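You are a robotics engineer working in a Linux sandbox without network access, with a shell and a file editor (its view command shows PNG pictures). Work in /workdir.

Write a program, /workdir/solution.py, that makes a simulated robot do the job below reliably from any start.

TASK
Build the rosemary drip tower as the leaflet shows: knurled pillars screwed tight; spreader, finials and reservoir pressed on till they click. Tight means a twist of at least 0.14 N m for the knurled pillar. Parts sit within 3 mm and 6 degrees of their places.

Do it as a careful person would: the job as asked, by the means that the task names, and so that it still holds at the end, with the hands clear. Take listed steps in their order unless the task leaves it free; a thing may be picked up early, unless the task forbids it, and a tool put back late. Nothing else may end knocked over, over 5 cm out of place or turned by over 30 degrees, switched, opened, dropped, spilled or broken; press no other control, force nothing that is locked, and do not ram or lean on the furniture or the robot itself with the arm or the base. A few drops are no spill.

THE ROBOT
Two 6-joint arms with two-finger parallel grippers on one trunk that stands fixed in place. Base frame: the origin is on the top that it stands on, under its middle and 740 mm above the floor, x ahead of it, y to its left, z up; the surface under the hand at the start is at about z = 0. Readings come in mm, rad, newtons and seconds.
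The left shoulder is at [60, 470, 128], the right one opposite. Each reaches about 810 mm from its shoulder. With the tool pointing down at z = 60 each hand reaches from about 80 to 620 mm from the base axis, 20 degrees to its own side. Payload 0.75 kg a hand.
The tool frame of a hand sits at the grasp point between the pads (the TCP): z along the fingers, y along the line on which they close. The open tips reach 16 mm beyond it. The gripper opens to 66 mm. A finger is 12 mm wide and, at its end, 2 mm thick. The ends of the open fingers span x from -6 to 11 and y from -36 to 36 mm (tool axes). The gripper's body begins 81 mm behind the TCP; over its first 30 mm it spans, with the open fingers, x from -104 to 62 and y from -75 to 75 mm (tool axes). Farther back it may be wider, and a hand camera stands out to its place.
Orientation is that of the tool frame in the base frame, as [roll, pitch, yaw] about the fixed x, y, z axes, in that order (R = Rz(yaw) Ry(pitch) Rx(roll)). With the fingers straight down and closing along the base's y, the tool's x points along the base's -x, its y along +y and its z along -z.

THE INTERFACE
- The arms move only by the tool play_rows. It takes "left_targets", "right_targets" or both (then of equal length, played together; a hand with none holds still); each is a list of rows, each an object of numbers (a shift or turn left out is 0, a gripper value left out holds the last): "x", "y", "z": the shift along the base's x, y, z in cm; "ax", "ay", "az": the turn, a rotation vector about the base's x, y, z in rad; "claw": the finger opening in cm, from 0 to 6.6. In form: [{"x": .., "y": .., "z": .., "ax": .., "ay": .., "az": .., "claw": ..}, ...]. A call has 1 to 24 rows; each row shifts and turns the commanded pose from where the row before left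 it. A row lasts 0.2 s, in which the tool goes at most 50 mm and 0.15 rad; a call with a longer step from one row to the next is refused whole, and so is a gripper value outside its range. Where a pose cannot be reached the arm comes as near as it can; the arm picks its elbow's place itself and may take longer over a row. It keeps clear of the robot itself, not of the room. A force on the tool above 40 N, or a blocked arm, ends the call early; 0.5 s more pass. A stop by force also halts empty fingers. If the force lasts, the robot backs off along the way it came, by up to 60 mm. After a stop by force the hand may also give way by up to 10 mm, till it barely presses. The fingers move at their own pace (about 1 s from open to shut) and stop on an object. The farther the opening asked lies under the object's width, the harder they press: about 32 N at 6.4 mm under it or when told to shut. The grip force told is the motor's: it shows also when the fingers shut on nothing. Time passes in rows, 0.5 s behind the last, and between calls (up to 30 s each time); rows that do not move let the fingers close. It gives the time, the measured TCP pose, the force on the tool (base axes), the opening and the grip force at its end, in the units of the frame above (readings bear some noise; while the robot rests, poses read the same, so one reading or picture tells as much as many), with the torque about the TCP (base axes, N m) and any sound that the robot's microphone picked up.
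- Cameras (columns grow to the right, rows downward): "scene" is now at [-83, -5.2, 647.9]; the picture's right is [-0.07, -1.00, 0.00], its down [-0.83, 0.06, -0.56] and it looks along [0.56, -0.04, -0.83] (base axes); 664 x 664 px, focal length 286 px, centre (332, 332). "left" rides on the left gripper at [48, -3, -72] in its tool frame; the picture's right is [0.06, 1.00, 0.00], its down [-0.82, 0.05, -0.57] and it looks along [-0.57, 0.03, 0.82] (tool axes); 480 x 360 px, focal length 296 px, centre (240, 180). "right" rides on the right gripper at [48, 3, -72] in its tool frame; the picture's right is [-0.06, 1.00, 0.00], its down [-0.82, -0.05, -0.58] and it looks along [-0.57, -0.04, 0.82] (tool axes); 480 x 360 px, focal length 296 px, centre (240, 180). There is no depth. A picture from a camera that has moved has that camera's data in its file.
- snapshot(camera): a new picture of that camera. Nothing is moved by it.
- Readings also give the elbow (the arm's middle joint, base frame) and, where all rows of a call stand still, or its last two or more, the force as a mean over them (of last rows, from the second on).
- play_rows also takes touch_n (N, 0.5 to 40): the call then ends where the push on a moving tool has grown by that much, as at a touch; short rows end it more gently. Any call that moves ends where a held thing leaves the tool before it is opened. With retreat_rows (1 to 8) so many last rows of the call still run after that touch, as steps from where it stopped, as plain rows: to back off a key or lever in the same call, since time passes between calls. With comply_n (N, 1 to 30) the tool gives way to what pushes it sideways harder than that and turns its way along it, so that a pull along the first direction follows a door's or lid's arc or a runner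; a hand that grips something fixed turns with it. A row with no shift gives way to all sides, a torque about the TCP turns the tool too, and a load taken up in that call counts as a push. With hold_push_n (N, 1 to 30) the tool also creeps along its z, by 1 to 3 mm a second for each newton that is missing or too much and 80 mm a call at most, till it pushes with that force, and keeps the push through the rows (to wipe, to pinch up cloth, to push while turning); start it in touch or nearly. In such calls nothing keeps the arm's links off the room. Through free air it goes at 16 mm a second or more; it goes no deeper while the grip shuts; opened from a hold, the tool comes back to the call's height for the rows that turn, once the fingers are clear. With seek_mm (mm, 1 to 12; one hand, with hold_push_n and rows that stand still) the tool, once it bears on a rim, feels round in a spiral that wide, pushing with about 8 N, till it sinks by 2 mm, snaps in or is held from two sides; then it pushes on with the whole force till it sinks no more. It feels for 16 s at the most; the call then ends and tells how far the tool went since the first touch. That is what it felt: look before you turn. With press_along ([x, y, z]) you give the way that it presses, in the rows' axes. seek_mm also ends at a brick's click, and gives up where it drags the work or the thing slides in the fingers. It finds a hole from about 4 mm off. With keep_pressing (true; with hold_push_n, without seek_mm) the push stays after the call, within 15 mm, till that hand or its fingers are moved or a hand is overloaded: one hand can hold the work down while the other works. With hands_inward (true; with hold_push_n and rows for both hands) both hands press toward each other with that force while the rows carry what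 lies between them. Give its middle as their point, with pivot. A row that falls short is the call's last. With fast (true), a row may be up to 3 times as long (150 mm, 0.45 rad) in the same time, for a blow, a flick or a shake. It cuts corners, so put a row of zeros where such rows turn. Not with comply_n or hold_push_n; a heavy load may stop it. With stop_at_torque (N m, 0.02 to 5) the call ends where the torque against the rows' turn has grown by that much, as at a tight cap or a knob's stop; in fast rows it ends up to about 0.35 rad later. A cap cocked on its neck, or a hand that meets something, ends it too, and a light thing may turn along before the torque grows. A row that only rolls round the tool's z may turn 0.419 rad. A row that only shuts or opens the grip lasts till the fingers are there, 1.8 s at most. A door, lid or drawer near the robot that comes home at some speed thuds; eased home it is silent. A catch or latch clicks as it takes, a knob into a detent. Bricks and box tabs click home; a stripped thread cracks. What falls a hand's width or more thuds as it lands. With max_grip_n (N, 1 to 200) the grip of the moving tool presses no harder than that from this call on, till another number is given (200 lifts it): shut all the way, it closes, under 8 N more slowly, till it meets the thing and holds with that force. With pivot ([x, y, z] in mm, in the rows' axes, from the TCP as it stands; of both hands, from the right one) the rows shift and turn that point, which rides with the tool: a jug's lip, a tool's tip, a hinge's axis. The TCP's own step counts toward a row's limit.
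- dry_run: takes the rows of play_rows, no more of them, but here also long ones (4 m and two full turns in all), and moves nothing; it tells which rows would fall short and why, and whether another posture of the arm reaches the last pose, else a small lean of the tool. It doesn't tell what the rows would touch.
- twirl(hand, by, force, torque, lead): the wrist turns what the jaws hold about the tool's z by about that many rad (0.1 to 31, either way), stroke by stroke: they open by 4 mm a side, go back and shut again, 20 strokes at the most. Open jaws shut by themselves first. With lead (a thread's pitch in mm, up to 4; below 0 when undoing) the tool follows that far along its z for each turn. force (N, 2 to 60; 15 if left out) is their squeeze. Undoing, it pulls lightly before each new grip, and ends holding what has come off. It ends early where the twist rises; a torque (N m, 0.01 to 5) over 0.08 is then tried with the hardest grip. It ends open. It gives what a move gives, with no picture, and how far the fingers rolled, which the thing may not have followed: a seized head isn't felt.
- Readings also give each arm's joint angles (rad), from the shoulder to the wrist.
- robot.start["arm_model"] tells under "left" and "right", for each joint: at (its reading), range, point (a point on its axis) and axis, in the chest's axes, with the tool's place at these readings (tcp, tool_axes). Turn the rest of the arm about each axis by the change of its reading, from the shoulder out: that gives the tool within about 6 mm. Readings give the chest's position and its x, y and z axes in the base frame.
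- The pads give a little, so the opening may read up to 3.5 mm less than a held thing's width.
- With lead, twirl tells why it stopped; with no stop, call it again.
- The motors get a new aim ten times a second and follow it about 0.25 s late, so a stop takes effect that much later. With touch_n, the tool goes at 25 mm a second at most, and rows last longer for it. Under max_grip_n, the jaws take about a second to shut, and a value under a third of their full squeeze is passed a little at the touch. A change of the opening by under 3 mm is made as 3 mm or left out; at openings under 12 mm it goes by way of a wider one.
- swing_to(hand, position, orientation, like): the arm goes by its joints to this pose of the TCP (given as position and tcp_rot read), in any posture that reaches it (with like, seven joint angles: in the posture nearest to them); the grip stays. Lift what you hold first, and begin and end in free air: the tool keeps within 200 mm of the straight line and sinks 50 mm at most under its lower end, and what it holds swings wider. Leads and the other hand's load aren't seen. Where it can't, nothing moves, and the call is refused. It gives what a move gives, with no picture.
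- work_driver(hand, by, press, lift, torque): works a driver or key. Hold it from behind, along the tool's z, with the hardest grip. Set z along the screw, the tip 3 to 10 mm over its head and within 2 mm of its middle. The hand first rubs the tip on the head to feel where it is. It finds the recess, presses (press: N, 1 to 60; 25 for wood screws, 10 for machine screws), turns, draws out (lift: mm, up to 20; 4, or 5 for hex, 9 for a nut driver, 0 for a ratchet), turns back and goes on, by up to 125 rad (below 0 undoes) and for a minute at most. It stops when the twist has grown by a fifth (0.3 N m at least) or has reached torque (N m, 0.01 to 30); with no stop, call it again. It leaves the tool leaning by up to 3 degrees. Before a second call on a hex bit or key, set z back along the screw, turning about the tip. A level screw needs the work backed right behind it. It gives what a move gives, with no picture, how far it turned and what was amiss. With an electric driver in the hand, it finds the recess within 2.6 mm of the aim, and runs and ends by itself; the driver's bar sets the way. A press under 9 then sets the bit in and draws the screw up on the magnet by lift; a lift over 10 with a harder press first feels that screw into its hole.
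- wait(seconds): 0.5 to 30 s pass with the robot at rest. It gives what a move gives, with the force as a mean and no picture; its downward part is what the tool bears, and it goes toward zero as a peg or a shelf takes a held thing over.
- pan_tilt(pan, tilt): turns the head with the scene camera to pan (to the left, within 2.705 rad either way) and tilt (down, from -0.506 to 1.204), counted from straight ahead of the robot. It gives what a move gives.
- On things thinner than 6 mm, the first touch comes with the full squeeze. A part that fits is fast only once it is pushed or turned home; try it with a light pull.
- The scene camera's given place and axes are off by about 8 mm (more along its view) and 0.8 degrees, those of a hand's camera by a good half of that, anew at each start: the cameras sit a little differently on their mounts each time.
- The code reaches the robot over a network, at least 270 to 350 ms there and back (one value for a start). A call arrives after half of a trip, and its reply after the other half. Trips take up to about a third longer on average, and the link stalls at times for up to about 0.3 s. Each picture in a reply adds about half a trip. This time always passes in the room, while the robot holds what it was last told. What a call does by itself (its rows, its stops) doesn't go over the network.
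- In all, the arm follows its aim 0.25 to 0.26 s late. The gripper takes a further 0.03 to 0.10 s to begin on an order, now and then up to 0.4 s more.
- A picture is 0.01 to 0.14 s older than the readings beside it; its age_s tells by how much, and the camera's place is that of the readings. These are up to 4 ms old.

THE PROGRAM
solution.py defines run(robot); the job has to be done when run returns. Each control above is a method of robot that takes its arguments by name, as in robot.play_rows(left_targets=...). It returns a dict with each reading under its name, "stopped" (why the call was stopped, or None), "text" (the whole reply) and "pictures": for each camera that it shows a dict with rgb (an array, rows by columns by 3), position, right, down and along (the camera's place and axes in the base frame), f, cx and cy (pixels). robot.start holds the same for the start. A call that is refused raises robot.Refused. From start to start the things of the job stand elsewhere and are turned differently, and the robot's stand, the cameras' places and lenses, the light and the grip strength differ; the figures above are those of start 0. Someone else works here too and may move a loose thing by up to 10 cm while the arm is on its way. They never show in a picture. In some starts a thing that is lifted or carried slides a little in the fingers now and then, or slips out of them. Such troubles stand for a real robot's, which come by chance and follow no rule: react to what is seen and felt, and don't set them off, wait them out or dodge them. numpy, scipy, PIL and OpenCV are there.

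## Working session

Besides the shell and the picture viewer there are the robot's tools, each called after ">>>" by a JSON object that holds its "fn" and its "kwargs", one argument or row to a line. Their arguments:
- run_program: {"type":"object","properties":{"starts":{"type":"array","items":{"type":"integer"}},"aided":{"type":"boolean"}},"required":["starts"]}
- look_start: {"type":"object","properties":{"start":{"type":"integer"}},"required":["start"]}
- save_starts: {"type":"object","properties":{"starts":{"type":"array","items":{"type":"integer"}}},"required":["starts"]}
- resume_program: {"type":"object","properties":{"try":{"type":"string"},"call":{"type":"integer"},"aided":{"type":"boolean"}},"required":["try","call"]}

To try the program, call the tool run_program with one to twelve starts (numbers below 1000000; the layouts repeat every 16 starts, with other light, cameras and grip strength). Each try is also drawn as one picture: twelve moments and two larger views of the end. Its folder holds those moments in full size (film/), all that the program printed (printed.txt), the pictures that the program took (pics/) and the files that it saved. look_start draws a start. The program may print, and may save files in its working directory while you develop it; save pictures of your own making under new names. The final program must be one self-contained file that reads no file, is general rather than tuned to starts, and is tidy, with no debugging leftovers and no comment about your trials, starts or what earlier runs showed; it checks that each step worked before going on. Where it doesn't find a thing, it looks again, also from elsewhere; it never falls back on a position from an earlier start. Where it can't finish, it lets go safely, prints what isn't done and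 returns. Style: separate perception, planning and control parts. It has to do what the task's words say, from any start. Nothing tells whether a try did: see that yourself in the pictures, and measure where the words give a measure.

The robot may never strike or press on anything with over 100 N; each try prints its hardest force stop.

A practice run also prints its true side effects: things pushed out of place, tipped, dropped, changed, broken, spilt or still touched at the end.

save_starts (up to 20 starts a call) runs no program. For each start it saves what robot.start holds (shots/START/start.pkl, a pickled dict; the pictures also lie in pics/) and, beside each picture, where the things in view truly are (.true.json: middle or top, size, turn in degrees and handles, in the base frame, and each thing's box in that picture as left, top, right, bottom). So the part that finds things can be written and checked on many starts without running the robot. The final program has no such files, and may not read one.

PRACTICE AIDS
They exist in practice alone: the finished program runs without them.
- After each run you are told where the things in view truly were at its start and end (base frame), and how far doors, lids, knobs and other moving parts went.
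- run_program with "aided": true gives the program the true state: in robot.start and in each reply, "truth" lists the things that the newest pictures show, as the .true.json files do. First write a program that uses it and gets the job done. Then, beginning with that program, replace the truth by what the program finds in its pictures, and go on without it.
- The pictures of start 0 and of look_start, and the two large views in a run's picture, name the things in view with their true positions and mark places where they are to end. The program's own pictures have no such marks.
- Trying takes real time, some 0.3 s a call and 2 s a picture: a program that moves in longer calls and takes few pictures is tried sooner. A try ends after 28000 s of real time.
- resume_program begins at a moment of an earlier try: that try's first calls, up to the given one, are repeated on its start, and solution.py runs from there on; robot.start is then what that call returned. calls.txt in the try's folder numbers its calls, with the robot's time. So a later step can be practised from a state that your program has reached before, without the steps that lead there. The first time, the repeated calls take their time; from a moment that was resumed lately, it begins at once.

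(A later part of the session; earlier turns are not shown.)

View /tmp/m.jpg

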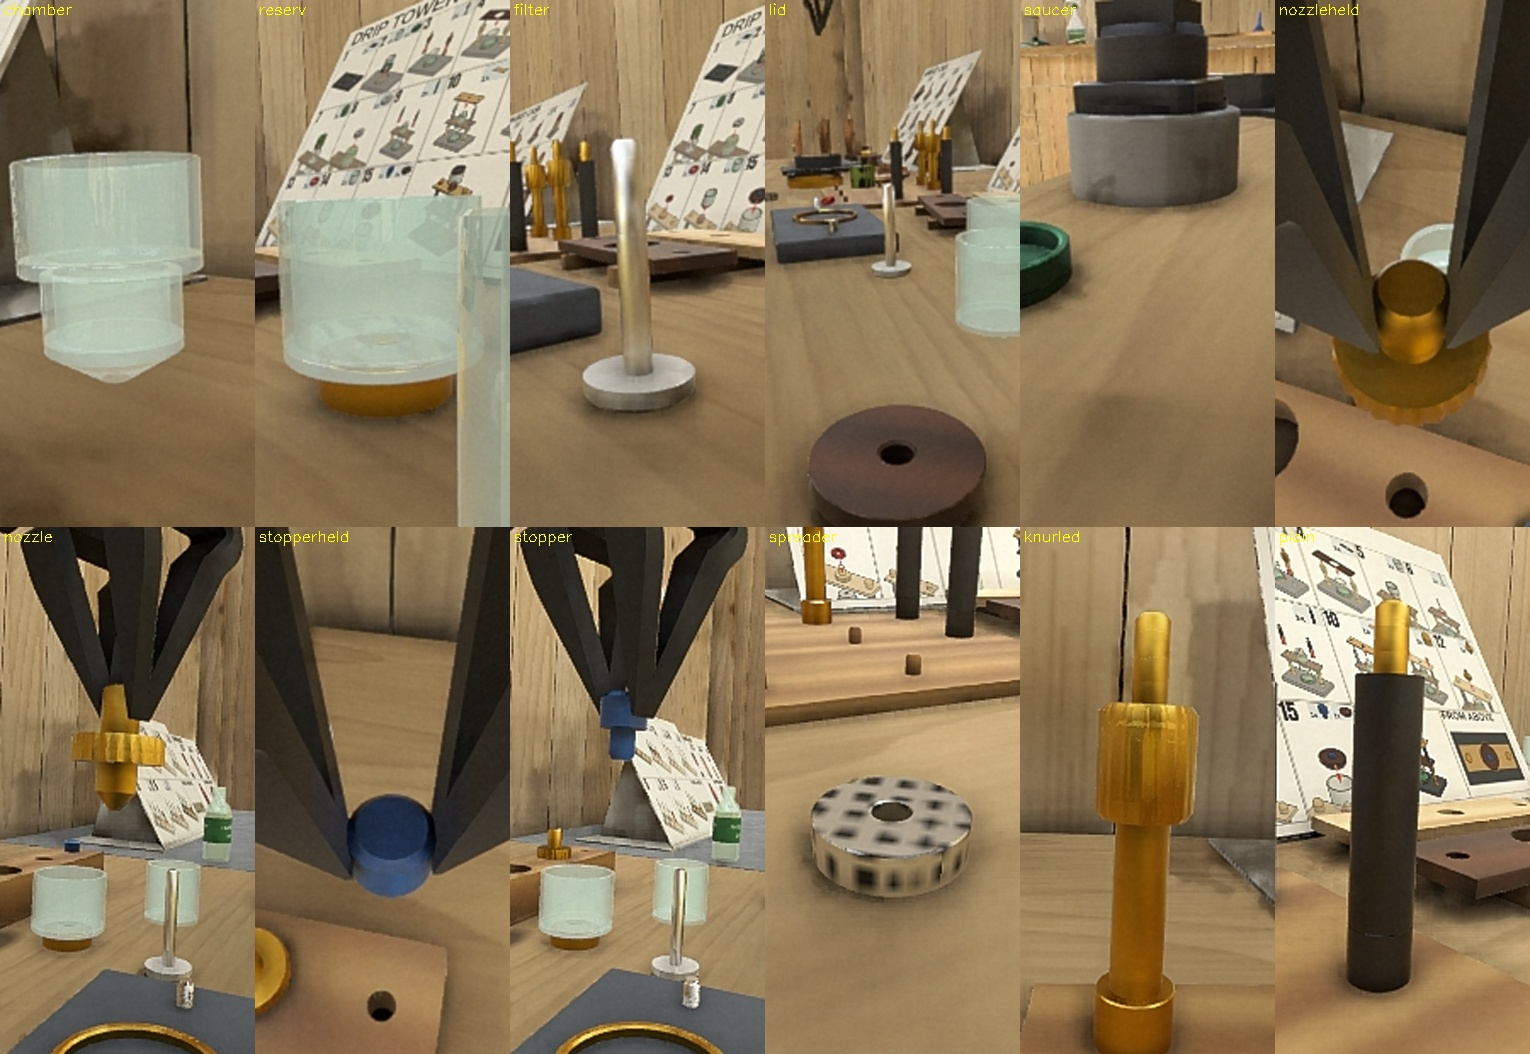

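```bash
cd /workdir; ls; ls src dev runs; wc -l src/* dev/*
```

```text
dev
pics
runs
shots
solution.py
src
start0
dev:
a1.py
a10.py
a2.py
a3.py
a4.py
a5.py
a6.py
a7.py
a8.py
a9.py
base.py
cal0.py
ctl0.py
e1.py
e2.py
e3.py
e4.py
e5.py
e6.py
kin.py
lm.py
mont.py
off.py

runs:
002_start0
003_start0
004_start0
004_start10
005_start0
006_start0
007_start3
008_start0
009_start0
010_start0
011_start0

src:
a_geometry.py
b_kit.py
c_arm.py
  245 src/a_geometry.py
   46 src/b_kit.py
   65 src/c_arm.py
   22 dev/a1.py
    9 dev/a10.py
   15 dev/a2.py
   15 dev/a3.py
   38 dev/a4.py
   12 dev/a5.py
   18 dev/a6.py
    6 dev/a7.py
   49 dev/a8.py
   11 dev/a9.py
   82 dev/base.py
    3 dev/cal0.py
   62 dev/ctl0.py
   35 dev/e1.py
   33 dev/e2.py
   35 dev/e3.py
   15 dev/e4.py
   17 dev/e5.py
   17 dev/e6.py
   17 dev/kin.py
   14 dev/lm.py
   15 dev/mont.py
  100 dev/off.py
  996 total
```

```bash
cd /workdir; cat src/a_geometry.py src/b_kit.py src/c_arm.py
```

```text
"""Builds the rosemary drip tower.

Parts of this file: geometry, the kit's shapes, perception, planning, control, the job.
Lengths are in mm, angles in rad, and poses are 4 x 4 matrices in the base frame.
"""
import functools
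import itertools

import cv2
import numpy as np
from scipy import ndimage

# ======================================================================================
# Geometry
# ======================================================================================

UP = np.array([0.0, 0.0, 1.0])
DEG = np.pi / 180


def unit(v):
    return v / np.maximum(np.linalg.norm(v, axis=-1, keepdims=True), 1e-9)


def wrap(angle):
    return (angle + np.pi) % (2 * np.pi) - np.pi


def rotation(vector):
    return cv2.Rodrigues(np.array(vector, float))[0]


def rotation_vector(R):
    skew = np.array([R[2, 1] - R[1, 2], R[0, 2] - R[2, 0], R[1, 0] - R[0, 1]]) / 2
    sine, cosine = np.linalg.norm(skew), (np.trace(R) - 1) / 2
    if cosine < -0.99:
        return cv2.Rodrigues(np.array(R))[0].ravel()
    return skew if sine < 1e-9 else skew * np.arctan2(sine, cosine) / sine


def rot_x(a):
    return rotation([a, 0, 0])


def rot_y(a):
    return rotation([0, a, 0])


def rot_z(a):
    return rotation([0, 0, a])


def turn_between(a, b):
    """The smallest rotation that takes the unit vector a to b."""
    axis = np.cross(a, b)
    return rotation(unit(axis) * np.arctan2(np.linalg.norm(axis), a @ b))


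def pose(position=(0, 0, 0), R=None):
    T = np.eye(4)
    T[:3, 3] = position
    if R is not None:
        T[:3, :3] = R
    return T


def inverse(T):
    return pose(-T[:3, :3].T @ T[:3, 3], T[:3, :3].T)


def apply(T, points):
    return np.asarray(points, float) @ T[:3, :3].T + T[:3, 3]


def shifted(T, shift):
    return pose(T[:3, 3] + shift, T[:3, :3])


def raised(T, height):
    return shifted(T, UP * height)


def nudged(T, step):
    """T shifted by step[:3] and turned about its own origin by step[3:], in the parent's axes."""
    return pose(T[:3, 3] + step[:3], rotation(step[3:]) @ T[:3, :3])


def difference(A, B):
    """The step that nudges B to A."""
    return np.r_[A[:3, 3] - B[:3, 3], rotation_vector(A[:3, :3] @ B[:3, :3].T)]


def tilt_of(T):
    return np.arccos(np.clip(T[2, 2], -1, 1))


def heading_of(v):
    return np.arctan2(v[1], v[0])


def flat_distance(a, b):
    return np.hypot(a[0] - b[0], a[1] - b[1])


class Lathe:
    """A solid of revolution about an upright axis.

    Its outline is a closed list of (radius, height) that runs outward along the bottom first.
    """

    CELL = 0.25

    def __init__(self, paint, outline, at=(0, 0), unseen=()):
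        self.paint = paint
        self.at = np.array([*at, 0.0])
        self.outline = np.array(outline, float)
        along = unit(np.roll(self.outline, -1, 0) - self.outline)
        self.normals = np.c_[along[:, 1], -along[:, 0]]
        self.rims = [i for i, (r, _) in enumerate(outline) if r > 0 and i not in unseen]
        radius, heights = self.outline[:, 0].max(), self.outline[:, 1]
        self.low = self.at + [-radius, -radius, heights.min()]
        self.high = self.at + [radius, radius, heights.max()]
        self.floor = heights.min() - 2

    def field(self):
        """The signed distance from the outline on a grid of radius and height."""
        grid = np.meshgrid(np.arange(0, self.high[0] - self.at[0] + 2, self.CELL),
                           np.arange(self.floor, self.high[2] + 2, self.CELL), indexing="ij")
        cells = np.stack(grid, -1) + 1e-4
        nearest, inside = np.full(grid[0].shape, np.inf), np.zeros(grid[0].shape, bool)
        for a, b in zip(self.outline, np.roll(self.outline, -1, 0)):
            if a[0] or b[0]:
                share = np.clip((cells - a) @ (b - a) / ((b - a) @ (b - a)), 0, 1)
                nearest = np.minimum(nearest, np.linalg.norm(cells - a - share[..., None] * (b - a), axis=-1))
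            if a[1] != b[1]:
                share = (cells[..., 1] - a[1]) / (b[1] - a[1])
                inside ^= (share > 0) & (share < 1) & (a[0] + share * (b[0] - a[0]) > cells[..., 0])
        return np.where(inside, -nearest, nearest)

    def distance(self, points):
        r = np.hypot(points[..., 0] - self.at[0], points[..., 1] - self.at[1]) / self.CELL
        z = (points[..., 2] - self.floor) / self.CELL
        i, j = np.minimum(r, self.field.shape[0] - 1), np.clip(z, 0, self.field.shape[1] - 1)
        near = self.field[(i + 0.5).astype(int), (j + 0.5).astype(int)]
        beyond = np.hypot(r - i, z - j) * self.CELL
        return np.where(beyond > 0, np.hypot(near - 1.5, beyond) + 1.5, near)

    def edges(self, eye, spacing):
        """Rows of point, tangent and outward normal (zero on a crease) of the edges that face the eye."""
        eye = eye - self.at
        found = []
        for i in self.rims:
            r, z = self.outline[i]
            angles = np.linspace(0, 2 * np.pi, max(12, int(2 * np.pi * r / spacing)), endpoint=False)
            radial = np.c_[np.cos(angles), np.sin(angles), 0 * angles]
            points = radial * r + UP * z
            faces = [radial * n[0] + UP * n[1] for n in self.normals[[i - 1, i]]]
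            found.append(edge_rows(points, np.cross(UP, radial), *faces, eye))
        for a, b, n in zip(self.outline, np.roll(self.outline, -1, 0), self.normals):
            if n[0] < 0.2:
                continue
            cosine = (n[0] * a[0] + n[1] * (a[1] - eye[2])) / (n[0] * np.hypot(*eye[:2]) + 1e-9)
            if abs(cosine) > 0.95:
                continue
            count = int(np.linalg.norm(b - a) / spacing * np.hypot(*unit(eye)[:2])) + 1
            line = a + np.outer((np.arange(count) + 0.5) / count, b - a)
            for angle in heading_of(eye) + np.arccos(cosine) * np.array([-1, 1]):
                plane = np.array([[np.cos(angle), np.sin(angle), 0], UP])
                found.append(np.c_[line @ plane, np.tile(np.r_[unit(b - a) @ plane, n @ plane], (count, 1))])
        found = np.vstack(found)
        found[:, :3] += self.at
        return found


class Slab:
    """A box with round holes (x, y, radius) through it."""

    def __init__(self, paint, low, high, holes=()):
        self.paint, self.holes = paint, holes
        self.low, self.high = np.array(low, float), np.array(high, float)

    def distance(self, points):
        beyond = np.maximum(self.low - points, points - self.high)
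        result = np.linalg.norm(np.maximum(beyond, 0), axis=-1) + np.minimum(beyond.max(-1), 0)
        for x, y, radius in self.holes:
            result = np.maximum(result, radius - np.hypot(points[..., 0] - x, points[..., 1] - y))
        return result

    def edges(self, eye, spacing):
        middle, half, axes = (self.low + self.high) / 2, (self.high - self.low) / 2, np.eye(3)
        found = []
        for k, a, b in itertools.product(range(3), (-1, 1), (-1, 1)):
            count = int(half[k] / spacing) + 1
            steps = (2 * np.arange(count) + 1) / count - 1
            faces = [np.tile(n, (count, 1)) for n in (a * axes[k - 1], b * axes[k - 2])]
            points = middle + half * (np.outer(steps, axes[k]) + sum(faces))
            found.append(edge_rows(points, np.tile(axes[k], (count, 1)), *faces, eye))
        for x, y, radius in self.holes:
            angles = np.linspace(0, 2 * np.pi, max(20, int(2 * np.pi * radius / spacing)), endpoint=False)
            radial = np.c_[np.cos(angles), np.sin(angles), 0 * angles]
            found.append(np.c_[radial * radius + [x, y, self.high[2]], np.cross(UP, radial), 0 * radial])
        return np.vstack(found)


def edge_rows(points, tangents, face_a, face_b, eye):
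    """Keeps those points of an edge between two faces that show as an outline or as a sharp crease."""
    sight = unit(eye - points)
    facing_a, facing_b = (face_a * sight).sum(1), (face_b * sight).sum(1)
    outline = (facing_a > 0) != (facing_b > 0)
    crease = (np.minimum(facing_a, facing_b) > 0.15) & ((face_a * face_b).sum(1) < 0.5)
    return np.c_[points, tangents, (face_a + face_b) * outline[:, None]][outline | crease]


class Shape:
    """A rigid set of solids."""

    def __init__(self, *solids):
        self.solids = solids
        self.low = np.min([s.low for s in solids], 0)
        self.high = np.max([s.high for s in solids], 0)
        self.middle = (self.low + self.high) / 2
        self.height, self.radius = self.high[2], self.high[0]
        self.reach = np.linalg.norm(self.high - self.middle)
        self.round = all(isinstance(s, Lathe) for s in solids)

    def distance(self, points):
        return np.min([s.distance(points) for s in self.solids], 0)

    def hides(self, points, eye, margin):
        """Tells for each point whether the shape, grown by the margin, lies between it and the eye."""
        hidden = np.zeros(len(points), bool)
        length = np.linalg.norm(eye - points, axis=1)
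        rays = (eye - points) / length[:, None] + 1e-9
        for solid in self.solids:
            a, b = (solid.low - margin - points) / rays, (solid.high + margin - points) / rays
            enter = np.maximum(np.minimum(a, b).max(1), 0.3)
            leave = np.minimum(np.maximum(a, b).min(1), length)
            hit = np.flatnonzero((leave > enter) & ~hidden)
            if len(hit):
                steps = np.linspace(enter[hit], leave[hit], 36).T[..., None]
                hidden[hit] = solid.distance(points[hit, None] + steps * rays[hit, None]).min(1) < margin
        return hidden


# ======================================================================================
# The kit's shapes
# ======================================================================================


def rod(paint, radius, bottom, top, bevel=0.0, at=(0, 0)):
    end = [(radius, top - bevel), (radius - bevel, top)] if bevel else [(radius, top)]
    return Lathe(paint, [(0, bottom), (radius, bottom), *end, (0, top)], at)


def tube(paint, inner, outer, bottom, top):
    return Lathe(paint, [(inner, bottom), (outer, bottom), (outer, top), (inner, top)], unseen=[0])


def cup(paint, inner, outer, floor, top):
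    return Lathe(paint, [(0, 0), (outer, 0), (outer, top), (inner, top), (inner, floor), (0, floor)], unseen=[4])


def shelf(paint, hole):
    return Shape(Slab(paint, (-85, -28, 0), (85, 28, 8), [(0, 0, hole), (-SPAN, 0, 5.5), (SPAN, 0, 5.5)]))


SPAN = 68.0
SHAPES = {
    "base": Shape(Slab("slate", (-95, -55, 0), (95, 55, 20)), tube("brass", 30.5, 34.5, 20, 24),
                  *[rod("steel", 4, 20, 33, 1, (x, 0)) for x in (-SPAN, SPAN)]),
    "saucer": Shape(cup("green", 25.8, 29, 4, 14)),
    "beaker": Shape(cup("glass", 22, 24.5, 3, 52)),
    "knurled pillar": Shape(Lathe("brass", [(0, 0), (10, 0), (10, 14), (6, 14), (6, 62), (12, 62), (12, 86), (9, 86), (9, 90),
                                            (4, 90), (4, 109), (3, 110), (0, 110)])),
    "dark shelf": shelf("walnut", 19.5),
    "chamber": Shape(Lathe("glass", [(0, 0), (19, 0), (19, 26), (26, 26), (26, 62), (23, 62), (23, 29), (16, 29), (16, 3), (0, 3)], unseen=[2,6,7,8])),
    "filter": Shape(Lathe("steel", [(0, 0), (15.5, 0), (15.5, 5), (4, 5), (4, 69), (3, 70), (0, 70)])),
    "basket": Shape(tube("leaf", 5, 21.5, 0, 37)),
    "spreader": Shape(tube("steel", 4.5, 17, 0, 10)),
    "plain pillar": Shape(rod("black", 9, 0, 82), rod("brass", 4, 82, 100, 1)),
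    "pale shelf": shelf("maple", 8),
    "finial": Shape(Lathe("brass", [(0, 0), (9.5, 0), *[(9.5 * np.cos(a), 12.5 + 9.5 * np.sin(a)) for a in np.arange(6) * 15 * DEG], (0, 22)])),
    "nozzle": Shape(Lathe("brass", [(0, 0), (7, 0), (7, 18), (17.5, 18), (17.5, 28), (7, 28), (7, 46), (6, 47), (0, 47)])),
    "ring": Shape(tube("red", 8, 16, 0, 8)),
    "reservoir": Shape(tube("brass", 8, 16, 0, 12), Lathe("glass", [(8, 12), (28, 12), (28, 60), (25, 60), (25, 15), (8, 15)], unseen=[0,4,5])),
    "lid": Shape(Lathe("walnut", [(6, 0), (24, 0), (24, 7), (28, 7), (28, 15), (6, 15)], unseen=[0])),
    "stopper": Shape(Lathe("blue", [(0, 0), (5, 0), (5, 12), (9, 12), (9, 23.5), (7.5, 25), (0, 25)])),
}


# ======================================================================================
# The arms' kinematics
# ======================================================================================

SIDES = ("left", "right")
SHOULDER = {"left": np.array([60.0, 470, 128]), "right": np.array([60.0, -470, 128])}
UPPER_ARM, FOREARM, HAND = np.array([59.55, 0, 300]), 300.0, 199.7
JOINT_LOW = np.array([-2.9, -1.6, 0.45, -2.9, 0.2, -2.95])
JOINT_HIGH = np.array([2.9, 1.15, 2.85, 2.9, 2.12, 2.95])
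FINGERS_DOWN = np.diag([-1.0, 1, -1])


def link_frames(side, q):
    """The frames after the six joints. The first, fourth and sixth turn about their z, the others about their y."""
    frames = [pose(SHOULDER[side], rot_z(q[0]))]
    for offset, turn in (((0, 0, 0), rot_y(q[1])), (UPPER_ARM, rot_y(q[2])), (UP * FOREARM, rot_z(q[3])),
                         ((0, 0, 0), rot_y(q[4])), (UP * HAND, rot_z(q[5]))):
        frames.append(frames[-1] @ pose(offset, turn))
    return frames


def forward(side, q):
    return link_frames(side, q)[-1]


def jacobian(frames, point):
    """How a point on the hand shifts and turns with each joint."""
    axes = np.array([T[:3, k] for T, k in zip(frames, (2, 1, 1, 2, 1, 2))])
    return np.c_[np.cross(axes, point - np.array(frames)[:, :3, 3]), axes].T


def gravity_torques(frames):
    """What the arm's own weight puts on each joint, in N m."""
    torques = np.zeros(6)
    for link, weight, middle in ((1, 8, UPPER_ARM * 0.7), (2, 7.5, UP * 180), (4, 1.5, UP * 45), (5, 7.5, (-12, 0, -115))):
        torques[:link + 1] -= weight * jacobian(frames, apply(frames[link], middle))[2, :link + 1] / 1000
    return torques


def joints_for(side, T):
    """The joint angles, elbow up, that bring the tool to T or as near as the arm's length allows."""
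    wrist = T[:3, 3] - T[:3, 2] * HAND - SHOULDER[side]
    upper, kink = np.linalg.norm(UPPER_ARM), np.arctan2(UPPER_ARM[0], UPPER_ARM[2])
    bend = np.arccos(np.clip((wrist @ wrist - upper ** 2 - FOREARM ** 2) / (2 * upper * FOREARM), -1, 1))
    waist = heading_of(wrist)
    lean = (np.arctan2(np.hypot(*wrist[:2]), wrist[2]) - kink
            - np.arctan2(FOREARM * np.sin(bend), upper + FOREARM * np.cos(bend)))
    M = (rot_z(waist) @ rot_y(lean + bend + kink)).T @ T[:3, :3]
    return np.array([waist, lean, bend + kink, np.arctan2(M[1, 2], M[0, 2]),
                     np.arccos(np.clip(M[2, 2], -1, 1)), np.arctan2(M[2, 1], -M[2, 0])])


def within_limits(q, margin=0.0):
    return bool(np.all(q > JOINT_LOW + margin) and np.all(q < JOINT_HIGH - margin))


def bearing(side, point):
    return heading_of(point - SHOULDER[side])


def hand_axes(heading, slant=0.0):
    """Fingers down and the camera looking toward the heading, then the fingers slanted that way."""
    return rot_z(heading) @ rot_y(-slant) @ FINGERS_DOWN
```

```bash
cd /workdir; cat dev/off.py dev/ctl0.py dev/cal0.py dev/lm.py
```

```text
# offline fitting helpers
import sys,pickle,json; sys.path.insert(0,'/workdir/dev')
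exec(open('/workdir/src/a_geometry.py').read()); exec(open('/workdir/src/b_kit.py').read())
np.set_printoptions(precision=2,suppress=True,linewidth=170)
class Pic:
    def __init__(s,P):
        R=np.array([P['right'],P['down'],P['along']]).T; u,_,v=np.linalg.svd(R)
        s.T=pose(P['position'],u@v); s.f=P['f']; s.c=np.array([P['cx']-.5,P['cy']-.5]); s.rgb=P['rgb']
        s.img=cv2.GaussianBlur(P['rgb'].astype(np.float32)/110,(0,0),0.6)
        dark=(cv2.GaussianBlur(P['rgb'],(0,0),1.5).max(2)<58)&(cv2.GaussianBlur(P['rgb'].astype('f4'),(0,0),2)@np.array([1,0,-1.])>-3)
        dark=cv2.morphologyEx(dark.astype('u1'),cv2.MORPH_OPEN,np.ones((7,7)))
        lab,n=ndimage.label(dark); keep=set(lab[-1])|set(lab[150:,0])|set(lab[150:,-1]); keep.discard(0)
        s.mask=cv2.dilate(np.isin(lab,list(keep)).astype('u1'),np.ones((17,17)))>0
    k1=0
    def proj(s,X):
        a=X[...,:2]/X[...,2:]; return a*(1+s.k1*np.minimum((a*a).sum(-1,keepdims=True),1.2))*s.f+s.c
def edges(shape,T,pic,others=(),px=3):
    eye=inverse(T)[:3,3]; sp=px*np.linalg.norm(eye-shape.middle)/pic.f
    E=np.vstack([s.edges(eye,sp) for s in shape.solids]); E=E[~shape.hides(E[:,:3],eye,-0.25)]
    X=apply(T,E[:,:3]); ok=X[:,2]>20
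    for sh,To in others:
        Ti=inverse(To); ok&=~sh.hides(apply(Ti,X),Ti[:3,3],0.5)
    E=E[ok];X=X[ok]
    u=pic.proj(X); t=unit(pic.proj(X+E[:,3:6]@T[:3,:3].T*.01)-u); n=np.c_[t[:,1],-t[:,0]]
    h,w=pic.mask.shape; ok=(u>4).all(1)&(u<[w-5,h-5]).all(1)
    ok[ok]=~pic.mask[u[ok,1].astype(int),u[ok,0].astype(int)]
    return E[ok],X[ok],u[ok],n[ok]
def profile(pic,u,n,R):
    k=np.arange(-R-.5,R+.51,.5); t=np.c_[-n[:,1],n[:,0]]; v=0
    for a in (-1,0,1):
        p=(u[:,None]+a*t[:,None]+k[None,:,None]*n[:,None]).astype('f4'); v=v+cv2.remap(pic.img,p[...,0],p[...,1],cv2.INTER_CUBIC,borderMode=cv2.BORDER_REPLICATE)/3
    return k[1:-1],np.linalg.norm(v[:,2:]-v[:,:-2],axis=2)
def measure(pic,u,n,R):
    k,g=profile(pic,u,n,R+.5)
    pk=(g[:,1:-1]>=g[:,:-2])&(g[:,1:-1]>g[:,2:]); sc=pk*g[:,1:-1]*np.exp(-.5*(k[1:-1]/(R*.6))**2); j=sc.argmax(1)+1; i=np.arange(len(u))
    a,b,c=g[i,j-1],g[i,j],g[i,j+1]; d=k[j]+.25*(a-c)/np.minimum(a-2*b+c,-1e-6)
    w=np.clip((b-.03)/.08,0,1)*(sc.max(1)>0)
    return np.where(w>0,d,0),w
def search(shape,T,pic,R=30):
    E,X,u,n=edges(shape,T,pic,px=4)
    if len(u)<10: return T,0
    im=cv2.GaussianBlur(pic.img,(0,0),1.2); gx=cv2.Sobel(im,-1,1,0)/8; gy=cv2.Sobel(im,-1,0,1)/8
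    a,b,c=(gx*gx).sum(2),(gx*gy).sum(2),(gy*gy).sum(2); m=a+c+.04**2
    F=np.pad(np.dstack([(a-c)/m,2*b/m]),((R,R),(R,R),(0,0))); S=0
    for (x,y),(p,q) in zip(np.round(u).astype(int),n): S=S+F[y:y+2*R+1,x:x+2*R+1]@np.array([p*p-q*q,2*p*q],'f4')
    y,x=np.unravel_index(S.argmax(),S.shape); z=X[:,2].mean()
    return shifted(T,np.array([x-R,y-R,0])*z/pic.f),S.max()/len(u)
def rows(pic,X,n):
    return np.c_[n,-(n*X[:,:2]).sum(1)/X[:,2]]*pic.f/X[:,2:]
def fit(shape,T,pic,prior=(20,20,20,.1,.1,.1),others=(),sched=(8,6,4,3,2,2,1.5,1.5)):
    T0=T; P=np.diag(1/np.array(prior)**2.)
    for R in sched:
        E,X,u,n=edges(shape,T,pic,others)
        if len(u)<10: return T,0,9,P
        d,w=measure(pic,u,n,R); G=rows(pic,X,n); J=np.c_[G,np.cross(X-T[:3,3],G)]; x=np.zeros(6)
        for it in range(4):
            r=d-J@x; W=w/(1+(r/(R*.3))**2)**2; H=J.T@(J*W[:,None])+P; x=np.linalg.solve(H,J.T@(W*d)-P@difference(T,T0))
        T=nudged(T,x)
    r=d-J@x
    return T,(w*(abs(r)<.8)).mean(),np.sqrt((W*r*r).sum()/W.sum()),H
def draw(pic,items,sc=4,pad=10,size=None):
    U=np.vstack([edges(sh,T,pic)[2] for sh,T in items])
    lo=np.maximum(U.min(0)-pad,0).astype(int); hi=(U.max(0)+pad).astype(int)
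    im=pic.rgb[lo[1]:hi[1],lo[0]:hi[0],::-1]
    if size: sc=size/max(im.shape[:2])
    im=cv2.resize(im,None,fx=sc,fy=sc,interpolation=cv2.INTER_CUBIC)
    for p in (U-lo+.5)*sc-.5: cv2.circle(im,(int(p[0]*8),int(p[1]*8)),7,(255,0,255),-1,cv2.LINE_AA,3)
    return im[::-1,::-1].copy()
def mont(ims,cols,out='/tmp/m.jpg'):
    h=max(i.shape[0] for i in ims); w=max(i.shape[1] for i in ims)
    M=np.zeros(((len(ims)+cols-1)//cols*h,cols*w,3),np.uint8)
    for k,i in enumerate(ims): M[k//cols*h:k//cols*h+i.shape[0],k%cols*w:k%cols*w+i.shape[1]]=i
    cv2.imwrite(out,M)
from scipy.spatial import cKDTree
def dims(build,x0,views,its=4,sig=2.,R=2.5,prior=(20,20,20,.1,.1,.1),fixed=()):
    """views: list of [pic,T,others]; build(**x)->Shape"""
    names=[k for k in x0 if k not in fixed]; x=dict(x0); n=len(names)
    T0=[v[1] for v in views]; P=np.diag(1/np.array(prior)**2.)
    for it in range(its):
        sh=build(**x); pert=[build(**{**x,k:x[k]+.05}) for k in names]
        H=np.eye(n)/sig**2; g=-np.array([x[k]-x0[k] for k in names])/sig**2
        for v,t0 in zip(views,T0):
            pic,T=v[:2]; oth=v[2] if len(v)>2 else ()
            T,q,rms,_=fit(sh,pose(T[:3,3],t0[:3,:3]) if prior[3]<.01 else T,pic,prior,oth,sched=(4,3,2,2)); v[1]=T
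            E,X,u,nn=edges(sh,T,pic,oth,px=2)
            if len(u)<10: continue
            Ri=R*(1.6 if it<its/2 else 1)
            d,w=measure(pic,u,nn,Ri); G=rows(pic,X,nn); J=np.c_[G,np.cross(X-T[:3,3],G)]; W=w/(1+(d/(Ri*.4))**2)**2
            eye=inverse(T)[:3,3]; D=[]
            for s2 in [sh]+pert:
                E2=np.vstack([s.edges(eye,.1) for s in s2.solids]); j=cKDTree(np.c_[E2[:,:3],E2[:,3:6]*2]).query(np.c_[E[:,:3],E[:,3:6]*2])[1]
                dd=E2[j,:3]-E[:,:3]; dd[np.linalg.norm(dd,axis=1)>.4]=0
                D.append((G*(dd@T[:3,:3].T)).sum(1)/.05)
            D=(np.array(D[1:])-D[0]).T
            A=J.T@(J*W[:,None])+P; Bm=J.T@(D*W[:,None]); K=np.linalg.solve(A,Bm)
            H+=D.T@(D*W[:,None])-Bm.T@K; g+=D.T@(W*d)-K.T@(J.T@(W*d))
        dx=np.linalg.solve(H,g)
        for k,d_ in zip(names,dx): x[k]+=d_
    print(' '.join(f'{k}={x[k]:.2f}({s:.2f})' for k,s in zip(names,np.sqrt(np.diag(np.linalg.inv(H))))))
    return x,build(**x)
import pickle
np.set_printoptions(precision=1,suppress=True,linewidth=170)
BAND=np.array([1,9,4,1.5,2,.5])/1000
LOG=[]
class A0:
    def __init__(s,robot,side):
        s.r=robot; s.side=side; s.slack=np.zeros(6); s.take(robot.start); x=np.array(CAL[side]); s.dq=x[:6]; s.G=nudged(np.eye(4),x[6:])
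    def take(s,o):
        s.o=o; r,p,y=o[s.side+'_tcp_rot']; s.q=joints_for(s.side,pose(o[s.side+'_position'],rot_z(y)@rot_y(p)@rot_x(r)))
        ex=[(k,v) for k,v in o.items() if v is not None and not k.startswith(('left_','right_','chest','head','clock','text','pictures','truth','left joints','right joints','arm_model'))]
        if ex: print('  !',ex)
        return o
    def g(s,k): return np.array(s.o[s.side+'_'+k])
    def tool(s): return forward(s.side,s.q+s.dq)@s.G
    def ik(s,T): return joints_for(s.side,T@inverse(s.G))-s.dq
    def play(s,qs,clip=True,**kw):
        T=forward(s.side,s.q+s.slack); rows=[]
        for q in qs:
            N=forward(s.side,q); d=difference(N,T); T=N; rows.append(dict(zip('x y z ax ay az'.split(),d*[.1,.1,.1,1,1,1])))
        for k in range(0,len(rows),24): s.take(s.r.play_rows(**{s.side+'_targets':rows[k:k+24]},**kw))
        s.slack=qs[-1]-s.q
        if clip: s.slack=np.clip(s.slack,-BAND,BAND)
    def go(s,T,line=False,step=25,clip=True):
        q=s.ik(T); T0=s.tool(); d=difference(T,T0); n=int(max(np.linalg.norm(d[:3])/step,np.abs(q-s.q).sum()/.13 if not line else np.linalg.norm(d[3:])/.1))+1
        qs=[s.ik(nudged(T0,d*k/n)) if line else s.q+(q-s.q)*k/n for k in range(n+1)]
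        s.play([b+BAND*np.clip((b-a)/.002,-1,1) for a,b in zip(qs,qs[1:])],clip)
    def fine(s,T,tol=.4,n=5):
        es=[]
        for k in range(n):
            d=difference(T,s.tool()); es.append(np.hypot(*d[:2]))
            if es[-1]<tol and abs(d[2])<1.5: break
            if es[-1]>2.5 or abs(d[2])>1.5 or np.linalg.norm(d[3:])>.02: s.go(T); continue
            F=link_frames(s.side,s.q); J=jacobian(F,F[-1][:3,3]); dq=np.zeros(6); dq[3:5]=np.linalg.solve(J[:2,3:5],d[:2])
            s.play([s.q+dq+BAND*np.clip(dq/.001,-1,1)])
        print('fine',np.array(es),difference(T,s.tool())[:3])
    def step(s,d,w=(0,0,0),n=1,**kw):
        s.take(s.r.play_rows(**{s.side+'_targets':[dict(zip('x y z ax ay az'.split(),np.r_[np.array(d)/10,w]/n))]*n},**kw))
    def down(s,T,hs,tol=.5):
        es=[]
        for h in hs:
            d=difference(raised(T,h),s.tool()); es.append(np.hypot(*d[:2])); s.step(d[:3]*[.8,.8,1],d[3:]*.7,int(abs(d[2])/5)+1)
        for k in range(5):
            d=difference(raised(T,h),s.tool()); es.append(np.hypot(*d[:2]))
            if es[-1]<tol: break
            s.step(d[:3]*[.9,.9,0])
        print('down',np.array(es),d[:3],d[3:]/DEG)
    def push(s,T,F,n=12,dz=2.5):
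        f0=s.g('wrist_force')[2]; out=[]
        for k in range(n):
            d=difference(T,s.tool()); s.step([d[0]*.5,d[1]*.5,-dz]); d=difference(s.tool(),T); f=s.g('wrist_force')[2]-f0; out.append('(%.1f %.1f %.1f|%.0f)'%(*d[:3],f))
            if f>F: break
        print('push',*out)
    def claw(s,w,**kw):
        a=s.q+s.slack; s.take(s.r.play_rows(**{s.side+'_targets':[dict(claw=w/10)]},**kw)); s.slack=a-s.q; print('claw',s.g('width'),s.g('grasp_force'))
    def say(s,t=''): print(t,s.tool()[:3,3],'F',s.g('wrist_force'),'slack',s.slack*1000,'w',s.g('width'))
    def snap(s,tag,name=None,cam=None):
        o=s.r.snapshot(camera=cam or s.side); LOG.append(dict(tag=tag,side=s.side,pic=o['pictures'][cam or s.side],read=s.o,truth=o['truth']))
        for t in o['truth']:
            if name and t['name'].startswith(name): print('   ',tag,t['name'],t['centre'],t['yaw'],t['tilt'],t['foot_top_z'],t['size'])
def dump(): pickle.dump(LOG,open('log.pkl','wb'))
def at(side,p,slant=0,turn=0,deep=12):
    p=np.array(p,float); return pose(p,hand_axes(bearing(side,p)+turn,slant))@pose([-2.6,0,-deep])
# left [ 17.19 -13.27  15.92 -49.1  -12.58  -6.61   1.01   0.3    3.15   2.05 -11.63 -16.01]
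# right [ 14.87  -5.92   3.32 -13.63 -16.96   7.32   1.48   1.21   3.37  -4.99 -15.72  18.03]
CAL= {'left': [0.01719, -0.01327, 0.01592, -0.0491, -0.01258, -0.00661, 1.01429, 0.29651, 3.14858, 0.00205, -0.01163, -0.01601], 'right': [0.01487, -0.00592, 0.00332, -0.01363, -0.01696, 0.00732, 1.48269, 1.2087, 3.36633, -0.00499, -0.01572, 0.01803]}
import sys,cv2,numpy as np,pickle
# lm.py log out cols scale crop(x0,y0,x1,y1 after rot180) tags...
L=pickle.load(open(sys.argv[1],'rb')); out=sys.argv[2]; cols=int(sys.argv[3]); sc=float(sys.argv[4]); x0,y0,x1,y1=map(int,sys.argv[5].split(','))
tags=sys.argv[6:]
ims=[]
for e in L:
    if tags and not any(e['tag'].startswith(t) for t in tags): continue
    im=e['pic']['rgb'][::-1,::-1,::-1][y0:y1,x0:x1].copy()
    im=cv2.resize(im,None,fx=sc,fy=sc,interpolation=cv2.INTER_CUBIC if sc>1 else cv2.INTER_AREA)
    cv2.putText(im,e['tag'],(3,14),0,0.5,(0,255,255),1); ims.append(im)
h=max(i.shape[0] for i in ims); w=max(i.shape[1] for i in ims)
M=np.zeros(((len(ims)+cols-1)//cols*h,cols*w,3),np.uint8)
for k,i in enumerate(ims): M[k//cols*h:k//cols*h+i.shape[0],k%cols*w:k%cols*w+i.shape[1]]=i
cv2.imwrite(out,M)
```

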